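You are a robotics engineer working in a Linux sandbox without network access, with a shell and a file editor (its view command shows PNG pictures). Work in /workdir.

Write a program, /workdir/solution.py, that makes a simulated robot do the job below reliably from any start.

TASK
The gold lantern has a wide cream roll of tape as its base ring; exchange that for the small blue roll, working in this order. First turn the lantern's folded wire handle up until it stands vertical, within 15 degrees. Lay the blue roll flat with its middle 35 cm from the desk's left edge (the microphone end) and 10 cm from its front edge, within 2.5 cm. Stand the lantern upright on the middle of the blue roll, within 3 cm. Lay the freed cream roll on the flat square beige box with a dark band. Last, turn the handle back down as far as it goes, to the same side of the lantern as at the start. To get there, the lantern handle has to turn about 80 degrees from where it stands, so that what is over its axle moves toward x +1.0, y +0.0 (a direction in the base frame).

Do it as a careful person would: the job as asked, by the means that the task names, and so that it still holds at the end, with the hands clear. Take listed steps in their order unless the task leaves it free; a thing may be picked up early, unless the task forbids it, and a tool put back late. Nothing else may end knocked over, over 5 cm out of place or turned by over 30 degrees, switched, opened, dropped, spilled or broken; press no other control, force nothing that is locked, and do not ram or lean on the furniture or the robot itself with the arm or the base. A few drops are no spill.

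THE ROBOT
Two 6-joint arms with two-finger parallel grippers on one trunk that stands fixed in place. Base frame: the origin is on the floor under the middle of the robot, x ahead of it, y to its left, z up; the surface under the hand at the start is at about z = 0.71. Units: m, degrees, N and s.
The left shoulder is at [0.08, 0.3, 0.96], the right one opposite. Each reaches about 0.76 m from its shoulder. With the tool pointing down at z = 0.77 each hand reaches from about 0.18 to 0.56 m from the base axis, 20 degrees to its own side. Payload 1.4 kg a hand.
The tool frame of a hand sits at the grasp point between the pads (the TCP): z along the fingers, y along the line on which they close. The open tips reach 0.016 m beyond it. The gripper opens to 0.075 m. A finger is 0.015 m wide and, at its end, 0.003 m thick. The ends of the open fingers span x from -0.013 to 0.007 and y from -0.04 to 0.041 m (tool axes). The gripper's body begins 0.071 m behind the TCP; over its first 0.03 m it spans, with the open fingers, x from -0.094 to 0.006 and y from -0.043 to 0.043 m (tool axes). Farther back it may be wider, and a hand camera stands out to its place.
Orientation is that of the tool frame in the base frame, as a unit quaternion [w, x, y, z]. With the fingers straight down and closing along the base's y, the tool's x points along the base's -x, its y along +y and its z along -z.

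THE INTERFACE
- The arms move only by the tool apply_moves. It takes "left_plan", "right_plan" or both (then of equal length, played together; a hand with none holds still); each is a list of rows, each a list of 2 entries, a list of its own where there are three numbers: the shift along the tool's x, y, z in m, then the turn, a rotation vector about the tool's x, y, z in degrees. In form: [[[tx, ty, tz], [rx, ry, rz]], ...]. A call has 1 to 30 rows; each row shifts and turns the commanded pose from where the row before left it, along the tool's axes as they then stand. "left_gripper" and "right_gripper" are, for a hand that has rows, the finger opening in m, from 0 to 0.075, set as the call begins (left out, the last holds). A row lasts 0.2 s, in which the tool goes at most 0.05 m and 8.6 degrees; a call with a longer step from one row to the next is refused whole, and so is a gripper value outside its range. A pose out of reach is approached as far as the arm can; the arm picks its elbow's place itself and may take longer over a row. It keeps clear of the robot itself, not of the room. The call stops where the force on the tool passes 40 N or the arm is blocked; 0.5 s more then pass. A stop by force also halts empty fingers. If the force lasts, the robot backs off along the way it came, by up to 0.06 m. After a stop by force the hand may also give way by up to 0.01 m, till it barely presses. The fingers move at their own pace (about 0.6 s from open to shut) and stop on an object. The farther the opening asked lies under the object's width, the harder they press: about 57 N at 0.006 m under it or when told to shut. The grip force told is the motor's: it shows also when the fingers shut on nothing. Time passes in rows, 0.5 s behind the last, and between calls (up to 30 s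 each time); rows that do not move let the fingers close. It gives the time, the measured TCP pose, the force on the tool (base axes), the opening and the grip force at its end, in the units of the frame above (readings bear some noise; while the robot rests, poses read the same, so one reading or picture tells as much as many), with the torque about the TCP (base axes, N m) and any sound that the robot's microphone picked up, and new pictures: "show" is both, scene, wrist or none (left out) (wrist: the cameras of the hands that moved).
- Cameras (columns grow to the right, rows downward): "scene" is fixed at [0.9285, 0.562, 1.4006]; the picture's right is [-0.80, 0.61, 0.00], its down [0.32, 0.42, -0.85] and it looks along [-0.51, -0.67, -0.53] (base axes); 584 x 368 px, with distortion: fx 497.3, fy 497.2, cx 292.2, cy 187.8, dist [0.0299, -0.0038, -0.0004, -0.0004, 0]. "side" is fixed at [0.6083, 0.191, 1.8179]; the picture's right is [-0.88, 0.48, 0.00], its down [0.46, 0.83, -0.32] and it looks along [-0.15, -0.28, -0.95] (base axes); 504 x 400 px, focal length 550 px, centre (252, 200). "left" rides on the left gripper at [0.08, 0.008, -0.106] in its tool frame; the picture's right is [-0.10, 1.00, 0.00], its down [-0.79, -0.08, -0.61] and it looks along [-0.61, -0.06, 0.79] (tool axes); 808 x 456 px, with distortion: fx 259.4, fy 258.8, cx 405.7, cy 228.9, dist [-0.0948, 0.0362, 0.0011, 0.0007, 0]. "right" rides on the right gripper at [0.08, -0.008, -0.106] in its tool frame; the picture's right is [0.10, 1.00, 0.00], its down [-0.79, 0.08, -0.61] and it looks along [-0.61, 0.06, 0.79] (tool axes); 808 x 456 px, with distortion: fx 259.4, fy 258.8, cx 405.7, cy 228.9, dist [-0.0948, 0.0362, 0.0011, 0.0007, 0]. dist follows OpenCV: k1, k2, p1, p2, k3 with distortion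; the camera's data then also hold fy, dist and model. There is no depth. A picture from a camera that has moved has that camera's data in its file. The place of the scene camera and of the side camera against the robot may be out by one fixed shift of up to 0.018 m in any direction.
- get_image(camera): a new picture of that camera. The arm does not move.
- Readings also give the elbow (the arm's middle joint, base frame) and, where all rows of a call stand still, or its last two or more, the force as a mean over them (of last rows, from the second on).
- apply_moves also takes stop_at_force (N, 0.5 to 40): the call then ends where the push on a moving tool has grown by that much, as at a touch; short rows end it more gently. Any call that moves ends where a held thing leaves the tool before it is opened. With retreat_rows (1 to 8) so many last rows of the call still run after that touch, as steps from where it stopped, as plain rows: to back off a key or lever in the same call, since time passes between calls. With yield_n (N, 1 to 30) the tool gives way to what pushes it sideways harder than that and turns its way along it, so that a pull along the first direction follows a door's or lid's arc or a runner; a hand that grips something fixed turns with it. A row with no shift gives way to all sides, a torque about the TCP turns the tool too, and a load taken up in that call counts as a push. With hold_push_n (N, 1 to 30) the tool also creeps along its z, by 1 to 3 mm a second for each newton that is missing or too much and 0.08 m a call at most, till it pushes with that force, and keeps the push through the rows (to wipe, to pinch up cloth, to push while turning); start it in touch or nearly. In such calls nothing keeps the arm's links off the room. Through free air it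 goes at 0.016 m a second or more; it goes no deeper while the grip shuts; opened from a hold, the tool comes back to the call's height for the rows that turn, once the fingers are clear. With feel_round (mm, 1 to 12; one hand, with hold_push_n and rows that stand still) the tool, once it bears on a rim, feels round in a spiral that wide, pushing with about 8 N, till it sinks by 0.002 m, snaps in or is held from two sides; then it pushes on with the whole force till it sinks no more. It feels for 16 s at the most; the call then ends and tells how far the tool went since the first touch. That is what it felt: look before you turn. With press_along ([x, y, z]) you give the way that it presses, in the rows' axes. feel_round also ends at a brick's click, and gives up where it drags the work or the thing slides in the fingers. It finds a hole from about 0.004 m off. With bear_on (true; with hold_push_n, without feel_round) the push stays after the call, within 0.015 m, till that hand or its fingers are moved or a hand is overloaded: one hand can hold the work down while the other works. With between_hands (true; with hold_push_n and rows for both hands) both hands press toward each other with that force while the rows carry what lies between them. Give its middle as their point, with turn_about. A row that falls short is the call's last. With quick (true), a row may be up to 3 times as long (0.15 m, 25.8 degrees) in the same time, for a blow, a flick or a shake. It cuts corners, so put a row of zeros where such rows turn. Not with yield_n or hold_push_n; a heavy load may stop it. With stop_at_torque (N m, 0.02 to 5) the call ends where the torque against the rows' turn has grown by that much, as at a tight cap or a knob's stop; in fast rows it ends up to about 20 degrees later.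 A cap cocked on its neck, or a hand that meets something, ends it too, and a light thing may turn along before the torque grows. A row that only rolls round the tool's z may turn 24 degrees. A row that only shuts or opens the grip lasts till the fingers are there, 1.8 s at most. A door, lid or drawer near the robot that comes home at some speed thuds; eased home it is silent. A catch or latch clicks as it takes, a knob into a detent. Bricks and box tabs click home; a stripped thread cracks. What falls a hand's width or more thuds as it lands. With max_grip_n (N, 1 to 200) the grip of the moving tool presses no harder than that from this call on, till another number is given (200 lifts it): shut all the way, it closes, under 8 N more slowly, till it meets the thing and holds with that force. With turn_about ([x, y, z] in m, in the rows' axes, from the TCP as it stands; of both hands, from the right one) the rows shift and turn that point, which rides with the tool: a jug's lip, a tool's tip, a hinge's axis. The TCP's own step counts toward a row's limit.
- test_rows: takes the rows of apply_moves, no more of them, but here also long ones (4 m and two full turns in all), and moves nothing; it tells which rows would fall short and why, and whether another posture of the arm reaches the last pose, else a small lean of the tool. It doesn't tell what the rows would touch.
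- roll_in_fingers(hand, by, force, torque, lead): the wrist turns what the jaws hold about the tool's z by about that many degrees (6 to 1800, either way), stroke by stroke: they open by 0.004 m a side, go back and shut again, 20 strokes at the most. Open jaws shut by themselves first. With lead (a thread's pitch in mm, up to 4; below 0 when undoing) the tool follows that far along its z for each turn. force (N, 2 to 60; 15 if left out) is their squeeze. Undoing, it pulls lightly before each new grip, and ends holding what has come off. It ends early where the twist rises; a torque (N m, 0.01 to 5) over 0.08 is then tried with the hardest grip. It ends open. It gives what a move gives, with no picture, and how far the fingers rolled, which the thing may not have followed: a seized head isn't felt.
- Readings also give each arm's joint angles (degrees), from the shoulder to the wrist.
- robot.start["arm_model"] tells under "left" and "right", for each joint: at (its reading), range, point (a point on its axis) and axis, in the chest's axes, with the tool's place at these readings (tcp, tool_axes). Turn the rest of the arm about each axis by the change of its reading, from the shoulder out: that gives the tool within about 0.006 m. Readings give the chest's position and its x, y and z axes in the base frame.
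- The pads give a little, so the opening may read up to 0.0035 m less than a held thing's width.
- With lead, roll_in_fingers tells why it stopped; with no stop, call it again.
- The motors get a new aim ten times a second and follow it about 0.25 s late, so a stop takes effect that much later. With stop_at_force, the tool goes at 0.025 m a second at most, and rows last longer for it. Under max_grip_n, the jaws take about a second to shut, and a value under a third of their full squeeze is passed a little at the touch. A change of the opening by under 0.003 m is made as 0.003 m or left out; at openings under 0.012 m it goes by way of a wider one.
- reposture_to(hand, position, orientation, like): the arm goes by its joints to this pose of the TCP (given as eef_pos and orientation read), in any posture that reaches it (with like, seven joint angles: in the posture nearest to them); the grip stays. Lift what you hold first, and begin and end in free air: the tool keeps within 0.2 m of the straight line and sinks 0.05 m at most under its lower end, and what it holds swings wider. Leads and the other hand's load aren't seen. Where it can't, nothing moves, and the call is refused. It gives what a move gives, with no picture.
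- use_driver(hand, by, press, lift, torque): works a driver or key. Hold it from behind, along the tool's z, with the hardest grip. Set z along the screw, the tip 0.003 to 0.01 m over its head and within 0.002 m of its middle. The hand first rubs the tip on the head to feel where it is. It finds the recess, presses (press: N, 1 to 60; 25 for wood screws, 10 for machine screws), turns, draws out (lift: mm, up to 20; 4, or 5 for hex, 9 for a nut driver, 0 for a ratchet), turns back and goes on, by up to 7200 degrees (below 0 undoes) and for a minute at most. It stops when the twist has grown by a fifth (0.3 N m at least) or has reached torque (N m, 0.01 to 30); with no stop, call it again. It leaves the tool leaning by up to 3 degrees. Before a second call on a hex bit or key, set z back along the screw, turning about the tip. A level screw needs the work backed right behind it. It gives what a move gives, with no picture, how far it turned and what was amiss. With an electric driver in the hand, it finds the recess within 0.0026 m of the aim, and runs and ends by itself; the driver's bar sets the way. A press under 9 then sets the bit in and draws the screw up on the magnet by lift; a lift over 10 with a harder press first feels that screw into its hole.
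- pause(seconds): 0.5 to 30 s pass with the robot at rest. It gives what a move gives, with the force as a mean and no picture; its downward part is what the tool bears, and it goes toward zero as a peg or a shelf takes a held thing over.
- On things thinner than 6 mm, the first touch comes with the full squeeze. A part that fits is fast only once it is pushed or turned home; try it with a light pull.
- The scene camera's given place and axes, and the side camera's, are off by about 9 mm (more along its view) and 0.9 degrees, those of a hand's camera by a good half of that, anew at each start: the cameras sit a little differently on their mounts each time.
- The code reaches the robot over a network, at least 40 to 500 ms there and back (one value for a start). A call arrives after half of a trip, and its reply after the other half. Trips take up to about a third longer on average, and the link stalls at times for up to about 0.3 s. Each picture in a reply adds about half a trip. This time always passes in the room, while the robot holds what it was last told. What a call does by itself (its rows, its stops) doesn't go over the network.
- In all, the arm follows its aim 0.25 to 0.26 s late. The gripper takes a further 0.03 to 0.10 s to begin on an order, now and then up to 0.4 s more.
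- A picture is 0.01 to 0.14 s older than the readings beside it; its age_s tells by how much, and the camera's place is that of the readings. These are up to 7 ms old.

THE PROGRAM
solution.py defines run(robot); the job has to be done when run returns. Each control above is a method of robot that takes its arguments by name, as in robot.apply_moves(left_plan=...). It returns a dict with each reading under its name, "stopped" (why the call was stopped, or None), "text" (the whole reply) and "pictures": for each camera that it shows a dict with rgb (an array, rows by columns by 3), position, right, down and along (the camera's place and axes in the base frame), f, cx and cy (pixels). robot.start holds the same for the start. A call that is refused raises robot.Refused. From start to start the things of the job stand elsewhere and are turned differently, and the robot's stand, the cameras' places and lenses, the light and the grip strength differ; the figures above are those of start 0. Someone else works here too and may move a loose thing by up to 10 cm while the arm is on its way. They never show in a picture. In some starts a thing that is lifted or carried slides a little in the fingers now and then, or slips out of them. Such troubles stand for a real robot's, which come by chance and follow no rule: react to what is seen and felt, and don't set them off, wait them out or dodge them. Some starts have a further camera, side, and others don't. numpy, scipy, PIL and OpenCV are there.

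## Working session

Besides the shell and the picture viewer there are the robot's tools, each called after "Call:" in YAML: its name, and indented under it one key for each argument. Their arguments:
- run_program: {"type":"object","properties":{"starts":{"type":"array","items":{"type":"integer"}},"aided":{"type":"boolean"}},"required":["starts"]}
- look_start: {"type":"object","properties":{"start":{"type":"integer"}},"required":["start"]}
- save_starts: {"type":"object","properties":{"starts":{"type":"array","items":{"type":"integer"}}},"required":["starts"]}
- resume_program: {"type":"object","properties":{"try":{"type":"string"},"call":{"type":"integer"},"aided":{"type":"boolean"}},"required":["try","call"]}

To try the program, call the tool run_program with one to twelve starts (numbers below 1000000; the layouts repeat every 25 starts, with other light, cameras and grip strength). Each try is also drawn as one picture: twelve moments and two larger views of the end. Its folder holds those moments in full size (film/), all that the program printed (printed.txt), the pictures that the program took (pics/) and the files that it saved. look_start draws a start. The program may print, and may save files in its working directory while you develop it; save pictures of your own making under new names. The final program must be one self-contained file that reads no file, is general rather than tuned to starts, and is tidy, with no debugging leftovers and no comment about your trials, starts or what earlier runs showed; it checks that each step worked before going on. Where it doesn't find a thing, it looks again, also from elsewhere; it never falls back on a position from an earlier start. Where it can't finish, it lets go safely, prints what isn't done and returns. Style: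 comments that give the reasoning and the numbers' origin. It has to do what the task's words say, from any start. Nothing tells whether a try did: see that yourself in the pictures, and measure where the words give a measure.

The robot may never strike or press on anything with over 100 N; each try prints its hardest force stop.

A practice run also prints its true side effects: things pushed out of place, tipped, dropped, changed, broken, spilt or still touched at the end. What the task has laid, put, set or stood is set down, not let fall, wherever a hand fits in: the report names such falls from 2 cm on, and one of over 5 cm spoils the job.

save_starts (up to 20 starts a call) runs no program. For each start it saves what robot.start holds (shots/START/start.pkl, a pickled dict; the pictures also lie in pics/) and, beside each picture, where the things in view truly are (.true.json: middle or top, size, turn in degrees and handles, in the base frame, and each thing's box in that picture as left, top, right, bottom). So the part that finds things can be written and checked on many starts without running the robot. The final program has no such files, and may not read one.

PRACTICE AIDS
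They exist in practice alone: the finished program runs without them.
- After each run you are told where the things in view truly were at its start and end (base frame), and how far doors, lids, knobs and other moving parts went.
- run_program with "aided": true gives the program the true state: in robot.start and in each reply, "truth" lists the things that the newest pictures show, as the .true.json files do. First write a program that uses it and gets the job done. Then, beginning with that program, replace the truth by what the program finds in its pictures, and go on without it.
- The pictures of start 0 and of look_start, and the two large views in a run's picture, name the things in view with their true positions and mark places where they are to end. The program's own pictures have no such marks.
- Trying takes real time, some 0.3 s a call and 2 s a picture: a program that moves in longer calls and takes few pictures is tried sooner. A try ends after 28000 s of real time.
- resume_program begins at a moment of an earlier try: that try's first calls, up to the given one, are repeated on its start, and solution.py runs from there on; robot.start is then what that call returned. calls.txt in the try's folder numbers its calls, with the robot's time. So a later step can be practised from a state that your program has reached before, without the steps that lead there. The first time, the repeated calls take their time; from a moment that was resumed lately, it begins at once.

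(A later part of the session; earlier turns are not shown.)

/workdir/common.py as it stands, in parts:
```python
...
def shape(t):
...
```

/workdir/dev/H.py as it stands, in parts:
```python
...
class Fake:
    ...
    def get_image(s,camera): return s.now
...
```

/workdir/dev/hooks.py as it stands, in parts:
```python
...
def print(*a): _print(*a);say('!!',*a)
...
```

Call:
run_program:
  starts: [1,17,8,2,4,6]
  aided: true

```text
start 1: the program ran to its end; ended at 304 s after 176 calls; force stops 0; side effects: none; picture: runs/011_start1/film.png
truly, at the start (base frame, m): lantern handle middle [0.408, -0.12, 0.787], turned to 80.0 degrees (shut -80.0, open 80.0); insulating tape middle [0.44, -0.368, 0.722], turned -141.0 degrees; desk left side top [0.52, 0.12, 0.71], turned -90.0 degrees; table lantern middle [0.5, -0.12, 0.805], turned -90.0 degrees; masking tape middle [0.5, -0.12, 0.725], turned -90.0 degrees; sealed box of bass strings middle [0.623, -0.358, 0.72], turned -128.0 degrees; microphone mute button middle [0.521, 0.241, 0.893], slid to -0.0 (shut 0.0, open 0.002); microphone middle [0.514, 0.224, 0.86], turned to -0.0 degrees (shut -10.0, open 45.0); microphone arm middle [0.535, 0.346, 0.813], turned to 0.0 degrees (shut -50.0, open 15.0); lantern dial middle [0.5, -0.12, 0.876], turned to 120.0 degrees (shut 0.0, open 180.0); microphone forearm middle [0.606, 0.34, 0.884], turned to -0.0 degrees (shut -40.0, open 60.0); felt desk mat middle [0.563, -0.342, 0.711], turned -90.0 degrees; headset middle [0.6, 0.485, 0.801], turned -90.0 degrees; palm pad middle [0.479, -0.59, 0.72]; thumb ball middle [0.597, -0.569, 0.74], turned to -0.0 degrees (shut 0.0, open 360.0); steel tumbler middle [0.711, 0.106, 0.796], turned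 -90.0 degrees
truly, at the end (base frame, m): lantern handle middle [0.412, 0.052, 0.778], turned to 80.0 degrees (shut -80.0, open 80.0); insulating tape middle [0.491, 0.084, 0.719], turned -99.0 degrees; desk left side top [0.52, 0.12, 0.71], turned -90.0 degrees; table lantern middle [0.498, 0.085, 0.796], turned -69.0 degrees; masking tape middle [0.626, -0.356, 0.739], turned -90.0 degrees; sealed box of bass strings middle [0.623, -0.358, 0.72], turned -128.0 degrees; microphone mute button middle [0.521, 0.241, 0.893], slid to -0.0 (shut 0.0, open 0.002); microphone arm middle [0.535, 0.346, 0.813], turned to 0.0 degrees (shut -50.0, open 15.0); microphone middle [0.514, 0.224, 0.86], turned to -0.0 degrees (shut -10.0, open 45.0); microphone forearm middle [0.606, 0.34, 0.884], turned to -0.0 degrees (shut -40.0, open 60.0); lantern dial middle [0.498, 0.085, 0.867], turned to 120.0 degrees (shut 0.0, open 180.0); felt desk mat middle [0.563, -0.342, 0.711], turned -90.0 degrees; headset middle [0.6, 0.485, 0.801], turned -90.0 degrees
truly, parts that move: lantern handle turns from -80 (shut) to 80 (open) degrees: 80 at the start, -2.4 to 80 on the way, 80 at the end; microphone mute button slides from 0 (shut) to 2 (open) mm: -0 at the start, -0 to -0 on the way, -0 at the end; microphone turns from -10 (shut) to 45 (open) degrees: -0 at the start, -0 to -0 on the way, -0 at the end; microphone arm turns from -50 (shut) to 15 (open) degrees: 0 at the start, 0 to 0 on the way, 0 at the end; lantern dial turns from 0 (shut) to 180 (open) degrees: 120 at the start, 120 to 120 on the way, 120 at the end; microphone forearm turns from -40 (shut) to 60 (open) degrees: -0 at the start, -0 to -0 on the way, -0 at the end; thumb ball turns from 0 (shut) to 360 (open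) degrees: -0 at the start, -0 to -0 on the way, -0 at the end; small monitor turns from 0 (shut) to 20 (open) degrees: -0 at the start, -0 to -0 on the way, -0 at the end

start 17: the program ran to its end; ended at 303 s after 163 calls; force stops 0; side effects: none; picture: runs/011_start17/film.png
truly, at the start (base frame, m): lantern handle middle [0.358, -0.12, 0.787], turned to 80.0 degrees (shut -80.0, open 80.0); insulating tape middle [0.505, -0.398, 0.722], turned 87.0 degrees; desk left side top [0.47, 0.12, 0.71], turned -90.0 degrees; table lantern middle [0.45, -0.12, 0.805], turned -90.0 degrees; masking tape middle [0.45, -0.12, 0.725], turned -90.0 degrees; sealed box of bass strings middle [0.484, -0.269, 0.72], turned 98.0 degrees; microphone mute button middle [0.471, 0.241, 0.893], slid to -0.0 (shut 0.0, open 0.002); microphone middle [0.464, 0.224, 0.86], turned to -0.0 degrees (shut -10.0, open 45.0); microphone arm middle [0.485, 0.346, 0.813], turned to 0.0 degrees (shut -50.0, open 15.0); microphone forearm middle [0.556, 0.34, 0.884], turned to -0.0 degrees (shut -40.0, open 60.0); lantern dial middle [0.45, -0.12, 0.876], turned to 120.0 degrees (shut 0.0, open 180.0); felt desk mat middle [0.513, -0.342, 0.711], turned -90.0 degrees; headset middle [0.55, 0.485, 0.801], turned -90.0 degrees; palm pad middle [0.429, -0.59, 0.72]; small monitor middle [0.728, -0.318, 0.846], turned to -0.0 degrees (shut 0.0, open 20.0); thumb ball middle [0.547, -0.569, 0.74], turned to -0.0 degrees (shut 0.0, open 360.0)
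truly, at the end (base frame, m): lantern handle middle [0.366, 0.045, 0.778], turned to 80.0 degrees (shut -80.0, open 80.0); insulating tape middle [0.447, 0.085, 0.719], turned 101.0 degrees; desk left side top [0.47, 0.12, 0.71], turned -90.0 degrees; table lantern middle [0.452, 0.077, 0.796], turned -69.0 degrees; masking tape middle [0.484, -0.267, 0.739], turned -89.0 degrees; sealed box of bass strings middle [0.484, -0.269, 0.72], turned 98.0 degrees; microphone mute button middle [0.471, 0.241, 0.893], slid to -0.0 (shut 0.0, open 0.002); microphone arm middle [0.485, 0.346, 0.813], turned to 0.0 degrees (shut -50.0, open 15.0); microphone forearm middle [0.556, 0.34, 0.884], turned to -0.0 degrees (shut -40.0, open 60.0); microphone middle [0.464, 0.224, 0.86], turned to -0.0 degrees (shut -10.0, open 45.0); lantern dial middle [0.452, 0.077, 0.867], turned to 120.0 degrees (shut 0.0, open 180.0); headset middle [0.55, 0.485, 0.801], turned -90.0 degrees; felt desk mat middle [0.513, -0.342, 0.711], turned -90.0 degrees; small monitor middle [0.728, -0.318, 0.846], turned to -0.0 degrees (shut 0.0, open 20.0)
truly, parts that move: lantern handle turns from -80 (shut) to 80 (open) degrees: 80 at the start, -2 to 80 on the way, 80 at the end; microphone mute button slides from 0 (shut) to 2 (open) mm: -0 at the start, -0 to -0 on the way, -0 at the end; microphone turns from -10 (shut) to 45 (open) degrees: -0 at the start, -0 to -0 on the way, -0 at the end; microphone arm turns from -50 (shut) to 15 (open) degrees: 0 at the start, 0 to 0 on the way, 0 at the end; microphone forearm turns from -40 (shut) to 60 (open) degrees: -0 at the start, -0 to -0 on the way, -0 at the end; lantern dial turns from 0 (shut) to 180 (open) degrees: 120 at the start, 120 to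 120 on the way, 120 at the end; small monitor turns from 0 (shut) to 20 (open) degrees: -0 at the start, -0 to -0 on the way, -0 at the end; thumb ball turns from 0 (shut) to 360 (open) degrees: -0 at the start, -0 to -0 on the way, -0 at the end

start 8: the program ran to its end; ended at 223 s after 114 calls; force stops 0; side effects: none; picture: runs/011_start8/film.png
truly, at the start (base frame, m): lantern handle middle [0.55, 0.027, 0.787], turned to 80.0 degrees (shut -80.0, open 80.0); insulating tape middle [0.728, -0.105, 0.722], turned 6.0 degrees; desk left side top [0.46, 0.276, 0.71], turned -45.0 degrees; table lantern middle [0.615, 0.092, 0.805], turned -45.0 degrees; masking tape middle [0.615, 0.092, 0.725], turned -45.0 degrees; sealed box of bass strings middle [0.761, 0.148, 0.72], turned -126.0 degrees; microphone middle [0.382, 0.345, 0.86], turned to -0.0 degrees (shut -10.0, open 45.0); microphone arm middle [0.311, 0.446, 0.813], turned to 0.0 degrees (shut -50.0, open 15.0); microphone forearm middle [0.365, 0.492, 0.884], turned to -0.0 degrees (shut -40.0, open 60.0); headset middle [0.258, 0.59, 0.801], turned -45.0 degrees; steel tumbler middle [0.605, 0.401, 0.796], turned -45.0 degrees; lantern dial middle [0.615, 0.092, 0.876], turned to 120.0 degrees (shut 0.0, open 180.0); desk drawer middle [0.539, 0.285, 0.588], slid to 0.0 (shut 0.0, open 0.21)
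truly, at the end (base frame, m): lantern handle middle [0.481, 0.226, 0.855], turned to 0.1 degrees (shut -80.0, open 80.0); insulating tape middle [0.471, 0.224, 0.719], turned 26.0 degrees; desk left side top [0.46, 0.276, 0.71], turned -45.0 degrees; table lantern middle [0.481, 0.227, 0.796], turned -24.0 degrees; masking tape middle [0.615, 0.092, 0.725], turned -45.0 degrees; sealed box of bass strings middle [0.761, 0.149, 0.72], turned -126.0 degrees; microphone mute button middle [0.375, 0.362, 0.893], slid to -0.0 (shut 0.0, open 0.002); microphone forearm middle [0.365, 0.492, 0.884], turned to -0.0 degrees (shut -40.0, open 60.0); microphone middle [0.382, 0.345, 0.86], turned to -0.0 degrees (shut -10.0, open 45.0); microphone arm middle [0.311, 0.446, 0.813], turned to 0.0 degrees (shut -50.0, open 15.0); lantern dial middle [0.481, 0.227, 0.867], turned to 120.0 degrees (shut 0.0, open 180.0); headset middle [0.258, 0.59, 0.801], turned -45.0 degrees; steel tumbler middle [0.605, 0.401, 0.796], turned -45.0 degrees
truly, parts that move: lantern handle turns from -80 (shut) to 80 (open) degrees: 80 at the start, -1.5 to 80 on the way, 0.1 at the end; microphone turns from -10 (shut) to 45 (open) degrees: -0 at the start, -0 to -0 on the way, -0 at the end; microphone arm turns from -50 (shut) to 15 (open) degrees: 0 at the start, 0 to 0 on the way, 0 at the end; microphone forearm turns from -40 (shut) to 60 (open) degrees: -0 at the start, -0 to -0 on the way, -0 at the end; lantern dial turns from 0 (shut) to 180 (open) degrees: 120 at the start, 120 to 120 on the way, 120 at the end; desk drawer slides from 0 (shut) to 210 (open) mm: 0 at the start, 0 to 0 on the way, 0 at the end; microphone mute button slides from 0 (shut) to 2 (open) mm: -0 at the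 start, -0 to -0 on the way, -0 at the end; small monitor turns from 0 (shut) to 20 (open) degrees: -0 at the start, -0 to -0 on the way, -0 at the end
Trouble: neither hand has room for it.
Trouble: neither hand has room for it.
Trouble: neither hand has room for it.
Not done: lay the cream roll on the box; turn the handle back down.

start 2: the program ran to its end; ended at 295 s after 183 calls; force stops 0; side effects: none; picture: runs/011_start2/film.png
truly, at the start (base frame, m): lantern handle middle [0.358, -0.12, 0.787], turned to 80.0 degrees (shut -80.0, open 80.0); insulating tape middle [0.41, -0.317, 0.722], turned -1.0 degrees; desk left side top [0.47, 0.12, 0.71], turned -90.0 degrees; table lantern middle [0.45, -0.12, 0.805], turned -90.0 degrees; masking tape middle [0.45, -0.12, 0.725], turned -90.0 degrees; sealed box of bass strings middle [0.558, -0.311, 0.72], turned 11.0 degrees; microphone mute button middle [0.471, 0.241, 0.893], slid to -0.0 (shut 0.0, open 0.002); microphone middle [0.464, 0.224, 0.86], turned to -0.0 degrees (shut -10.0, open 45.0); microphone arm middle [0.485, 0.346, 0.813], turned to 0.0 degrees (shut -50.0, open 15.0); microphone forearm middle [0.556, 0.34, 0.884], turned to -0.0 degrees (shut -40.0, open 60.0); lantern dial middle [0.45, -0.12, 0.876], turned to 120.0 degrees (shut 0.0, open 180.0); felt desk mat middle [0.513, -0.342, 0.711], turned -90.0 degrees; headset middle [0.55, 0.485, 0.801], turned -90.0 degrees; small monitor middle [0.728, -0.318, 0.846], turned to -0.0 degrees (shut 0.0, open 20.0); palm pad middle [0.429, -0.59, 0.72]; thumb ball middle [0.547, -0.569, 0.74], turned to -0.0 degrees (shut 0.0, open 360.0)
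truly, at the end (base frame, m): lantern handle middle [0.36, 0.052, 0.778], turned to 80.0 degrees (shut -80.0, open 80.0); insulating tape middle [0.444, 0.085, 0.719], turned 41.0 degrees; desk left side top [0.47, 0.12, 0.71], turned -90.0 degrees; table lantern middle [0.446, 0.084, 0.796], turned -70.0 degrees; masking tape middle [0.561, -0.308, 0.739], turned -92.0 degrees; sealed box of bass strings middle [0.558, -0.311, 0.72], turned 11.0 degrees; microphone mute button middle [0.471, 0.241, 0.893], slid to -0.0 (shut 0.0, open 0.002); microphone arm middle [0.485, 0.346, 0.813], turned to 0.0 degrees (shut -50.0, open 15.0); microphone forearm middle [0.556, 0.34, 0.884], turned to -0.0 degrees (shut -40.0, open 60.0); microphone middle [0.464, 0.224, 0.86], turned to -0.0 degrees (shut -10.0, open 45.0); lantern dial middle [0.446, 0.084, 0.867], turned to 120.0 degrees (shut 0.0, open 180.0); felt desk mat middle [0.513, -0.342, 0.711], turned -90.0 degrees; headset middle [0.55, 0.485, 0.801], turned -90.0 degrees; small monitor middle [0.728, -0.318, 0.846], turned to -0.0 degrees (shut 0.0, open 20.0)
truly, parts that move: lantern handle turns from -80 (shut) to 80 (open) degrees: 80 at the start, -1.6 to 80 on the way, 80 at the end; microphone mute button slides from 0 (shut) to 2 (open) mm: -0 at the start, -0 to -0 on the way, -0 at the end; microphone turns from -10 (shut) to 45 (open) degrees: -0 at the start, -0 to -0 on the way, -0 at the end; microphone arm turns from -50 (shut) to 15 (open) degrees: 0 at the start, 0 to 0 on the way, 0 at the end; microphone forearm turns from -40 (shut) to 60 (open) degrees: -0 at the start, -0 to -0 on the way, -0 at the end; lantern dial turns from 0 (shut) to 180 (open) degrees: 120 at the start, 120 to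 120 on the way, 120 at the end; small monitor turns from 0 (shut) to 20 (open) degrees: -0 at the start, -0 to -0 on the way, -0 at the end; thumb ball turns from 0 (shut) to 360 (open) degrees: -0 at the start, -0 to -0 on the way, -0 at the end

start 4: the program ran to its end; ended at 275 s after 168 calls; force stops 0; side effects: lantern tipped; lantern on the floor; picture: runs/011_start4/film.png
truly, at the start (base frame, m): lantern handle middle [0.408, -0.12, 0.787], turned to 80.0 degrees (shut -80.0, open 80.0); insulating tape middle [0.47, -0.245, 0.722], turned 176.0 degrees; desk left side top [0.52, 0.12, 0.71], turned -90.0 degrees; table lantern middle [0.5, -0.12, 0.805], turned -90.0 degrees; masking tape middle [0.5, -0.12, 0.725], turned -90.0 degrees; sealed box of bass strings middle [0.634, -0.384, 0.72], turned 129.0 degrees; microphone mute button middle [0.521, 0.241, 0.893], slid to -0.0 (shut 0.0, open 0.002); microphone middle [0.514, 0.224, 0.86], turned to -0.0 degrees (shut -10.0, open 45.0); microphone arm middle [0.535, 0.346, 0.813], turned to 0.0 degrees (shut -50.0, open 15.0); lantern dial middle [0.5, -0.12, 0.876], turned to 120.0 degrees (shut 0.0, open 180.0); microphone forearm middle [0.606, 0.34, 0.884], turned to -0.0 degrees (shut -40.0, open 60.0); felt desk mat middle [0.563, -0.342, 0.711], turned -90.0 degrees; headset middle [0.6, 0.485, 0.801], turned -90.0 degrees; palm pad middle [0.479, -0.59, 0.72]; thumb ball middle [0.597, -0.569, 0.74], turned to -0.0 degrees (shut 0.0, open 360.0); steel tumbler middle [0.711, 0.106, 0.796], turned -90.0 degrees
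truly, at the end (base frame, m): lantern handle middle [0.245, 0.104, 0.124], turned to -68.3 degrees (shut -80.0, open 80.0); insulating tape middle [0.489, 0.09, 0.719], turned -147.0 degrees; desk left side top [0.52, 0.12, 0.71], turned -90.0 degrees; table lantern middle [0.258, 0.123, 0.04], turned 0.0 degrees; masking tape middle [0.5, -0.12, 0.725], turned -90.0 degrees; sealed box of bass strings middle [0.634, -0.384, 0.72], turned 129.0 degrees; microphone mute button middle [0.521, 0.241, 0.893], slid to -0.0 (shut 0.0, open 0.002); microphone arm middle [0.535, 0.346, 0.813], turned to 0.0 degrees (shut -50.0, open 15.0); microphone middle [0.514, 0.224, 0.86], turned to -0.0 degrees (shut -10.0, open 45.0); microphone forearm middle [0.606, 0.34, 0.884], turned to -0.0 degrees (shut -40.0, open 60.0); felt desk mat middle [0.563, -0.342, 0.711], turned -90.0 degrees; headset middle [0.6, 0.485, 0.801], turned -90.0 degrees
truly, parts that move: lantern handle turns from -80 (shut) to 80 (open) degrees: 80 at the start, -68.3 to 80 on the way, -68.3 at the end; microphone mute button slides from 0 (shut) to 2 (open) mm: -0 at the start, -0 to -0 on the way, -0 at the end; microphone turns from -10 (shut) to 45 (open) degrees: -0 at the start, -0 to -0 on the way, -0 at the end; microphone arm turns from -50 (shut) to 15 (open) degrees: 0 at the start, 0 to 0 on the way, 0 at the end; lantern dial turns from 0 (shut) to 180 (open) degrees: 120 at the start, 120 to 120 on the way, 120 at the end; microphone forearm turns from -40 (shut) to 60 (open) degrees: -0 at the start, -0 to -0 on the way, -0 at the end; thumb ball turns from 0 (shut) to 360 (open) degrees: -0 at the start, -0 to -0 on the way, -0 at the end; small monitor turns from 0 (shut) to 20 (open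) degrees: -0 at the start, -0 to -0 on the way, -0 at the end
Trouble: the lantern is not to be seen.
Trouble: the lantern is not to be seen.
Trouble: the lantern is not to be seen.
Not done: stand the lantern on the blue roll; lay the cream roll on the box; turn the handle back down.

start 6: the program ran to its end; ended at 130 s after 68 calls; force stops 0; side effects: none; picture: runs/011_start6/film.png
truly, at the start (base frame, m): lantern handle middle [0.408, -0.17, 0.787], turned to 80.0 degrees (shut -80.0, open 80.0); insulating tape middle [0.458, -0.423, 0.722], turned -179.0 degrees; desk left side top [0.52, 0.07, 0.71], turned -90.0 degrees; table lantern middle [0.5, -0.17, 0.805], turned -90.0 degrees; masking tape middle [0.5, -0.17, 0.725], turned -90.0 degrees; sealed box of bass strings middle [0.622, -0.405, 0.72], turned 38.0 degrees; microphone arm middle [0.535, 0.296, 0.813], turned to 0.0 degrees (shut -50.0, open 15.0); microphone mute button middle [0.521, 0.191, 0.893], slid to -0.0 (shut 0.0, open 0.002); lantern dial middle [0.5, -0.17, 0.876], turned to 120.0 degrees (shut 0.0, open 180.0); microphone middle [0.514, 0.174, 0.86], turned to -0.0 degrees (shut -10.0, open 45.0); microphone forearm middle [0.606, 0.29, 0.884], turned to -0.0 degrees (shut -40.0, open 60.0); felt desk mat middle [0.563, -0.392, 0.711], turned -90.0 degrees; headset middle [0.6, 0.435, 0.801], turned -90.0 degrees; palm pad middle [0.479, -0.64, 0.72]; small monitor middle [0.778, -0.368, 0.846], turned to -0.0 degrees (shut 0.0, open 20.0); thumb ball middle [0.597, -0.619, 0.74], turned to -0.0 degrees (shut 0.0, open 360.0)
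truly, at the end (base frame, m): lantern handle middle [0.503, -0.17, 0.864], turned to -1.9 degrees (shut -80.0, open 80.0); insulating tape middle [0.496, 0.036, 0.719], turned -129.0 degrees; desk left side top [0.52, 0.07, 0.71], turned -90.0 degrees; table lantern middle [0.5, -0.17, 0.805], turned -90.0 degrees; masking tape middle [0.5, -0.17, 0.725], turned -90.0 degrees; sealed box of bass strings middle [0.622, -0.405, 0.72], turned 38.0 degrees; lantern dial middle [0.5, -0.17, 0.876], turned to 120.0 degrees (shut 0.0, open 180.0); microphone mute button middle [0.521, 0.191, 0.893], slid to -0.0 (shut 0.0, open 0.002); microphone arm middle [0.535, 0.296, 0.813], turned to 0.0 degrees (shut -50.0, open 15.0); microphone forearm middle [0.606, 0.29, 0.884], turned to -0.0 degrees (shut -40.0, open 60.0); microphone middle [0.514, 0.174, 0.86], turned to -0.0 degrees (shut -10.0, open 45.0); headset middle [0.6, 0.435, 0.801], turned -90.0 degrees; felt desk mat middle [0.563, -0.392, 0.711], turned -90.0 degrees
truly, parts that move: lantern handle turns from -80 (shut) to 80 (open) degrees: 80 at the start, -1.9 to 80 on the way, -1.9 at the end; microphone arm turns from -50 (shut) to 15 (open) degrees: 0 at the start, 0 to 0 on the way, 0 at the end; microphone mute button slides from 0 (shut) to 2 (open) mm: -0 at the start, -0 to -0 on the way, -0 at the end; lantern dial turns from 0 (shut) to 180 (open) degrees: 120 at the start, 120 to 120 on the way, 120 at the end; microphone turns from -10 (shut) to 45 (open) degrees: -0 at the start, -0 to -0 on the way, -0 at the end; microphone forearm turns from -40 (shut) to 60 (open) degrees: -0 at the start, -0 to -0 on the way, -0 at the end; small monitor turns from 0 (shut) to 20 (open) degrees: -0 at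 the start, -0 to -0 on the way, -0 at the end; thumb ball turns from 0 (shut) to 360 (open) degrees: -0 at the start, -0 to -0 on the way, -0 at the end
Trouble: neither hand has room for it.
Trouble: neither hand has room for it.
Trouble: neither hand has room for it.
Not done: stand the lantern on the blue roll; lay the cream roll on the box; turn the handle back down.
```

```bash
cd /workdir && sed -n '/>move_lantern/,$p' runs/011_start4/log.txt | cut -c1-200 | head -40; echo ------; grep -n -B3 -A12 ">move_lantern" runs/011_start6/log.txt | cut -c1-200 | head -40
```

```text
>move_lantern #92 t135.3
  >go_home #92 t135.3
    route to [-58 -229 325] room [68 57 57] dev [0] cpu 0.0
  = [  0.013   0.    -35.      0.     60.    -90.   ] bl[94 73 0] cr[108 -128 3] bo[242 -392 3] la[109 -128 28] yaw0 h-1.0
  route to [-25 -44 201] room [37 37 50] dev [0] cpu 0.0
  pic21 l mat 117 jump[6 -12 3][-1.  -0.1 -0.3] tcp[-38 -54 193] q[-53.  27.  90.  34. -12. -19.]
  route to [2 -69 228] room [43 43 44] dev [0] cpu 0.0
  pic22 l mat 97 jump[8 -4 4][ 0.1 -0.7  0.4] tcp[-9 -75 224] q[-45.  39.  64.  56.  -1. -45.]
  route to [-38 -87 206] room [44 44 51] dev [0] cpu 0.0
  pic23 l mat 82 jump[0 3 0][ 0.1 -0.2 -0.3] tcp[-41 -86 204] q[-50.  22.  99.  27. -10. -81.]
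  fingers 5 0.59 [-5 -5 -3] [-0.  -0.1  0.1]
  route to [119 -82 240] room [61 20 20] dev [29] cpu 1.5
  pic24 l mat 52 jump[-2 -3 0][ 0.2  0.6 -0.1] tcp[113 -85 243] q[-31.  52.  50.  39.  48.  41.]
  lantern [108 -127 27] err[-1 1 -1] tilt 0.1 yaw 0.6 h -1.5 sup [0.26 0.13 0.18] 0.76/0.55 true t0 y0 h-1.0
  move [112 -107 226] miss [4 4 2 4 2] 
  pic25 l mat 47 jump[0 1 0][-0.3  0.1  0.1] tcp[111 -107 227] q[-33.  52.  53.  32.  46.  38.]
  lantern [107 -127 27] err[-2 1 -1] tilt 0.2 yaw -0.3 h 0.1 sup [0.42 0.09 0.21] 0.76/0.55 true t0 y0 h-1.0
  move [106 -129 214] miss [2] 
  grip 0 gap 0.0048 bl[94 73 0] cr[108 -128 3] bo[242 -392 3] la[109 -128 28] yaw0 h0.9
  move [105 -130 227] miss [1] 
  route to [101 68 227] room [20 20 34] dev [0] cpu 0.0
  !! 107 stopped in row 11 (left hand): the held thing left the tool; the commanded pose is now the measured one []
  !! heard: thud
  grip 0.045 gap 0.0447 bl[97 82 0] cr[108 -128 3] bo[242 -392 3] la[-134 115 -737]t102 yaw90 h-68.3
= [  0.005   0.    -35.      0.     60.    -90.   ] bl[97 82 0] cr[108 -128 3] bo[242 -392 3] la[-134 115 -737]t102 yaw90 h-68.3
>find lantern #110 t171.1
  route to [-21 -53 287] room [6 6 53] dev [69] cpu 1.7
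  pic26 l mat 97 jump[-5 -3 5][ 0.2 -0.  -0.3] tcp[-20 -53 267] q[-51.  27.  73.  59. -20. -66.]
  spot lantern False 0.26 sup 0.72 
  route to [-11 -29 292] room [49 49 60] dev [0] cpu 0.0
  pic27 l mat 121 jump[7 1 -3][-0.  -0.5  0.3] tcp[-25 -23 273] q[-49.  28.  69.  62. -16. -30.]
  spot lantern False 0.23 sup 0.69 
  route to [-14 -53 293] room [57 57 57] dev [0] cpu 0.0
  pic28 l mat 83 jump[0 -1 3][-0.1 -0.  -0.2] tcp[-17 -48 271] q[-48.  19.  86.  51. -17. -93.]
  spot lantern False 0.21 sup 0.74 
  route to [-62 -87 204] room [56 42 42] dev [0] cpu 0.0
  pic29 l mat 110 jump[-2 2 -4][-0.3  0.3 -0. ] tcp[-75 -77 187] q[-54.  25.  95.  33.  -7. -42.]
  spot lantern False 0.32 sup 0.68 
  route to [-1 -163 129] room [45 30 30] dev [0] cpu 0.0
  pic30 l mat 90 jump[0 1 3][0.1 0.6 0.2] tcp[-17 -149 99] q[-47.  45.  95.  -6.  18. -24.]
------
56-  route to [18 -161 265] room [66 64 70] dev [0] cpu 0.0
57-  pic12 r mat 80 jump[-3 2 -2][-0.5 -0.2  0.1] tcp[19 -160 268] q[ 17.  17.  85.  64.  -2. -14.]
58-  lantern [108 -128 29] err[0 0 1] tilt 0.6 yaw -3.7 h -0.2 sup [0.41 0.6  0.24] 0.76/0.61 true t0 y0 h-1.9
59:>move_lantern #60 t115.8
60-!! Trouble: neither hand has room for it.
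61->get_clear #60 t115.8
62-  >go_home #60 t115.8
63-    route to [-60 -176 325] room [71 56 56] dev [0] cpu 0.0
64-  = [ -0.039   0.    -35.      0.     60.    -90.   ] bl[104 78 0] cr[108 -128 3] bo[230 -363 3] la[108 -128 28] yaw0 h-1.9
65-= [ -0.039   0.    -35.      0.     60.    -90.   ] bl[104 78 0] cr[108 -128 3] bo[230 -363 3] la[108 -128 28] yaw0 h-1.9
66->find lantern #61 t118.9
67-  route to [17 -166 271] room [55 55 69] dev [0] cpu 0.0
68-  pic13 r mat 82 jump[0 1 0][ 0.  -0.   0.1] tcp[16 -165 271] q[ 16.  17.  85.  65.  -1. -15.]
69-  lantern [111 -126 23] err[3 3 -5] tilt 0.6 yaw 2.9 h -3.8 sup [0.29 0.72 0.28] 0.75/0.65 true t0 y0 h-1.9
70:>move_lantern #63 t121.0
71-!! Trouble: neither hand has room for it.
72->get_clear #63 t121.0
73-  >go_home #63 t121.0
74-    route to [-60 -175 325] room [68 56 56] dev [0] cpu 0.0
75-  = [ -0.002   0.    -55.      0.     60.    -90.   ] bl[104 78 0] cr[108 -128 3] bo[230 -363 3] la[108 -128 28] yaw0 h-1.9
76-= [ -0.002   0.    -55.      0.     60.    -90.   ] bl[104 78 0] cr[108 -128 3] bo[230 -363 3] la[108 -128 28] yaw0 h-1.9
77->find lantern #64 t124.1
78-  route to [20 -164 265] room [54 54 72] dev [0] cpu 0.0
79-  pic14 r mat 78 jump[0 0 0][0.1 0.1 0. ] tcp[20 -163 265] q[ 16.  18.  85.  64.  -2. -15.]
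80-  lantern [109 -127 27] err[1 1 -1] tilt 0.5 yaw 0.7 h -2.9 sup [0.5  0.56 0.18] 0.75/0.72 true t0 y0 h-1.9
81:>move_lantern #66 t126.3
82-!! Trouble: neither hand has room for it.
83->get_clear #66 t126.3
84-  >go_home #66 t126.3
85-    route to [-59 -174 325] room [71 56 56] dev [0] cpu 0.0
86-  = [ -0.035   0.    -35.      0.     60.    -90.   ] bl[104 78 0] cr[108 -128 3] bo[230 -363 3] la[108 -128 28] yaw0 h-1.9
87-= [ -0.035   0.    -35.      0.     60.    -90.   ] bl[104 78 0] cr[108 -128 3] bo[230 -363 3] la[108 -128 28] yaw0 h-1.9
88->get_clear #67 t129.1
89-  >go_home #67 t129.1
90-    route to [-59 -174 325] room [55 55 56] dev [0] cpu 0.0
91-  = [ -0.035   0.    -35.      0.     60.    -90.   ] bl[104 78 0] cr[108 -128 3] bo[230 -363 3] la[108 -128 28] yaw0 h-1.9
92-= [ -0.035   0.    -35.      0.     60.    -90.   ] bl[104 78 0] cr[108 -128 3] bo[230 -363 3] la[108 -128 28] yaw0 h-1.9
93-!! Not done: stand the lantern on the blue roll; lay the cream roll on the box; turn the handle back down.
```

View /workdir/runs/011_start4/film.png

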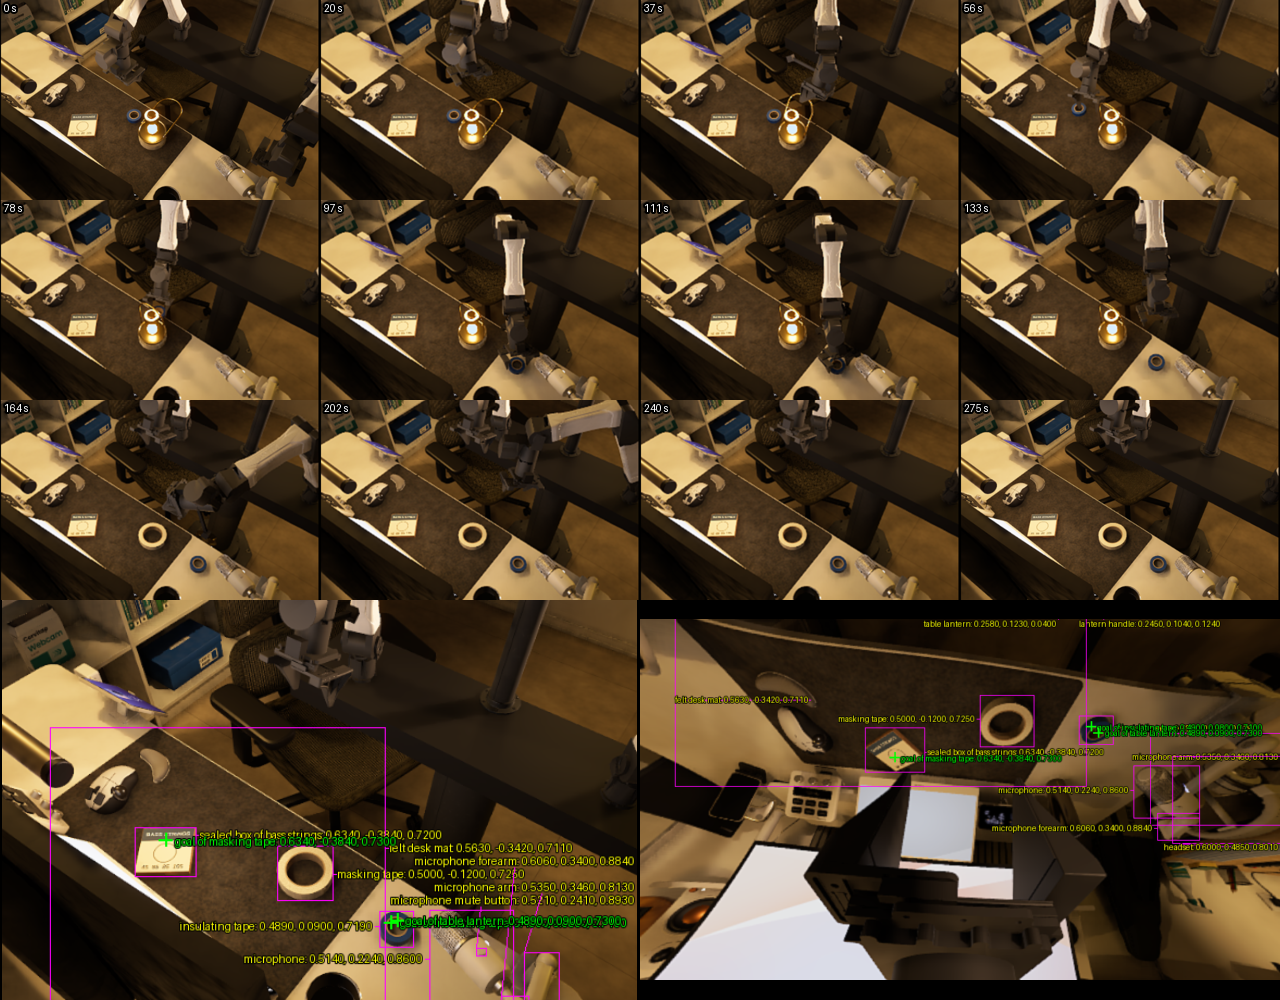

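```bash
cd /workdir && sed -n 100,112p runs/011_start4/calls.txt | cut -c1-220; cat > solution.py <<'EOF'
def run(robot):
    print(robot.start['text'])
    for c in ('left','scene','right'):
        robot.get_image(camera=c)
EOF
```

```text
100 153.6 s apply_moves
101 153.7 s get_image
102 155.3 s apply_moves
103 155.4 s get_image
104 157.0 s apply_moves
105 158.8 s apply_moves
106 161.2 s apply_moves
107 164.4 s apply_moves
108 167.5 s apply_moves
109 169.3 s apply_moves
110 171.1 s apply_moves
111 177.3 s apply_moves
112 177.4 s get_image
```

Call:
resume_program:
  try: "011_start4"
  call: 106
  aided: true

```text
start 4: the program ran to its end; ended at 162 s after 3 calls; force stops 0; side effects: lantern bail is still touched; picture: runs/012_start4/film.png
truly, at the start (base frame, m): lantern handle middle [0.408, -0.12, 0.787], turned to 80.0 degrees (shut -80.0, open 80.0); insulating tape middle [0.47, -0.245, 0.722], turned 176.0 degrees; desk left side top [0.52, 0.12, 0.71], turned -90.0 degrees; table lantern middle [0.5, -0.12, 0.805], turned -90.0 degrees; masking tape middle [0.5, -0.12, 0.725], turned -90.0 degrees; sealed box of bass strings middle [0.634, -0.384, 0.72], turned 129.0 degrees; microphone mute button middle [0.521, 0.241, 0.893], slid to -0.0 (shut 0.0, open 0.002); microphone middle [0.514, 0.224, 0.86], turned to -0.0 degrees (shut -10.0, open 45.0); microphone arm middle [0.535, 0.346, 0.813], turned to 0.0 degrees (shut -50.0, open 15.0); lantern dial middle [0.5, -0.12, 0.876], turned to 120.0 degrees (shut 0.0, open 180.0); microphone forearm middle [0.606, 0.34, 0.884], turned to -0.0 degrees (shut -40.0, open 60.0); felt desk mat middle [0.563, -0.342, 0.711], turned -90.0 degrees; headset middle [0.6, 0.485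, 0.801], turned -90.0 degrees; palm pad middle [0.479, -0.59, 0.72]; thumb ball middle [0.597, -0.569, 0.74], turned to -0.0 degrees (shut 0.0, open 360.0); steel tumbler middle [0.711, 0.106, 0.796], turned -90.0 degrees
truly, at the end (base frame, m): lantern handle middle [0.498, -0.12, 0.874], turned to 0.7 degrees (shut -80.0, open 80.0); insulating tape middle [0.486, 0.081, 0.719], turned -146.0 degrees; desk left side top [0.52, 0.12, 0.71], turned -90.0 degrees; table lantern middle [0.499, -0.119, 0.815], turned -90.0 degrees; masking tape middle [0.5, -0.12, 0.725], turned -90.0 degrees; sealed box of bass strings middle [0.634, -0.384, 0.72], turned 129.0 degrees; lantern dial middle [0.499, -0.12, 0.886], turned to 120.0 degrees (shut 0.0, open 180.0); brown phone middle [0.757, -0.059, 0.828], turned 1.0 degrees; felt desk mat middle [0.563, -0.342, 0.711], turned -90.0 degrees; steel tumbler middle [0.711, 0.106, 0.796], turned -90.0 degrees; small monitor middle [0.778, -0.318, 0.846], turned to -0.0 degrees (shut 0.0, open 20.0); microphone middle [0.514, 0.224, 0.86], turned to -0.0 degrees (shut -10.0, open 45.0); microphone mute button middle [0.521, 0.241, 0.893], slid to -0.0 (shut 0.0, open 0.002); small monitor stand middle [0.8, -0.318, 0.756], turned -90.0 degrees
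truly, parts that move: lantern handle turns from -80 (shut) to 80 (open) degrees: 80 at the start, -1 to 80 on the way, 0.7 at the end; microphone mute button slides from 0 (shut) to 2 (open) mm: -0 at the start, -0 to -0 on the way, -0 at the end; microphone turns from -10 (shut) to 45 (open) degrees: -0 at the start, -0 to -0 on the way, -0 at the end; microphone arm turns from -50 (shut) to 15 (open) degrees: 0 at the start, 0 to 0 on the way, 0 at the end; lantern dial turns from 0 (shut) to 180 (open) degrees: 120 at the start, 120 to 120 on the way, 120 at the end; microphone forearm turns from -40 (shut) to 60 (open) degrees: -0 at the start, -0 to -0 on the way, -0 at the end; thumb ball turns from 0 (shut) to 360 (open) degrees: -0 at the start, -0 to -0 on the way, -0 at the end; small monitor turns from 0 (shut) to 20 (open) degrees: -0 at the start, -0 to -0 on the way, -0 at the end
time_s: 161.2
left_eef_pos: [0.4995, -0.1332, 0.9377]
left_orientation: [0.353, 0.617, 0.61, -0.349]
left_wrist_force: [3.7, -1.8, -6.5]
left_ft_torque: [-0.1, -0.08, 0.0]
left_finger_gap: 0.0048
left_grip_force: 53.2
left_joint angles: [35.4, 54.3, 0.0, 49.8, 31.4, 45.5, -36.1]
left_elbow: [0.2508, 0.1641, 1.114]
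right_eef_pos: [0.3367, -0.2221, 1.0331]
right_orientation: [0.175, 0.0, 0.985, -0.001]
right_wrist_force: [1.8, 0.9, 2.2]
right_ft_torque: [0.03, -0.01, 0.06]
right_finger_gap: 0.0749
right_grip_force: 0.0
right_joint angles: [16.7, -4.2, 0.0, 96.3, 68.6, 95.8, 15.7]
right_elbow: [0.061, -0.3001, 1.2228]
left joints allow a turn about the tool's z of: [80.0, -150.0]
chest position: [-0.0002, -0.0, 0.9601]
chest axes: [[1.0, 0.0, -0.0001], [0.0, 1.0, 0.0], [0.0001, 0.0, 1.0]]
```

```bash
cd /workdir && ls runs/012_start4/pics; python3 - <<'EOF'
import cv2,glob,numpy as np
f=sorted(glob.glob('runs/012_start4/pics/*left.png'))[-1];g=sorted(glob.glob('runs/012_start4/pics/*scene.png'))[-1]
a=cv2.imread(f);b=cv2.imread(g)
G=lambda x:(255*(x/255.)**.6).astype('uint8')
a=cv2.resize(G(a[100:456,200:620]),None,fx=1.8,fy=1.8,interpolation=cv2.INTER_CUBIC)
b=cv2.resize(G(b[110:288,200:380]),(a.shape[0],a.shape[0]),interpolation=cv2.INTER_CUBIC)
cv2.imwrite('pics/v.png',np.hstack([a,b]))
EOF
```

```text
130_left.json
130_left.png
131_scene.json
131_scene.png
132_right.json
132_right.png
```

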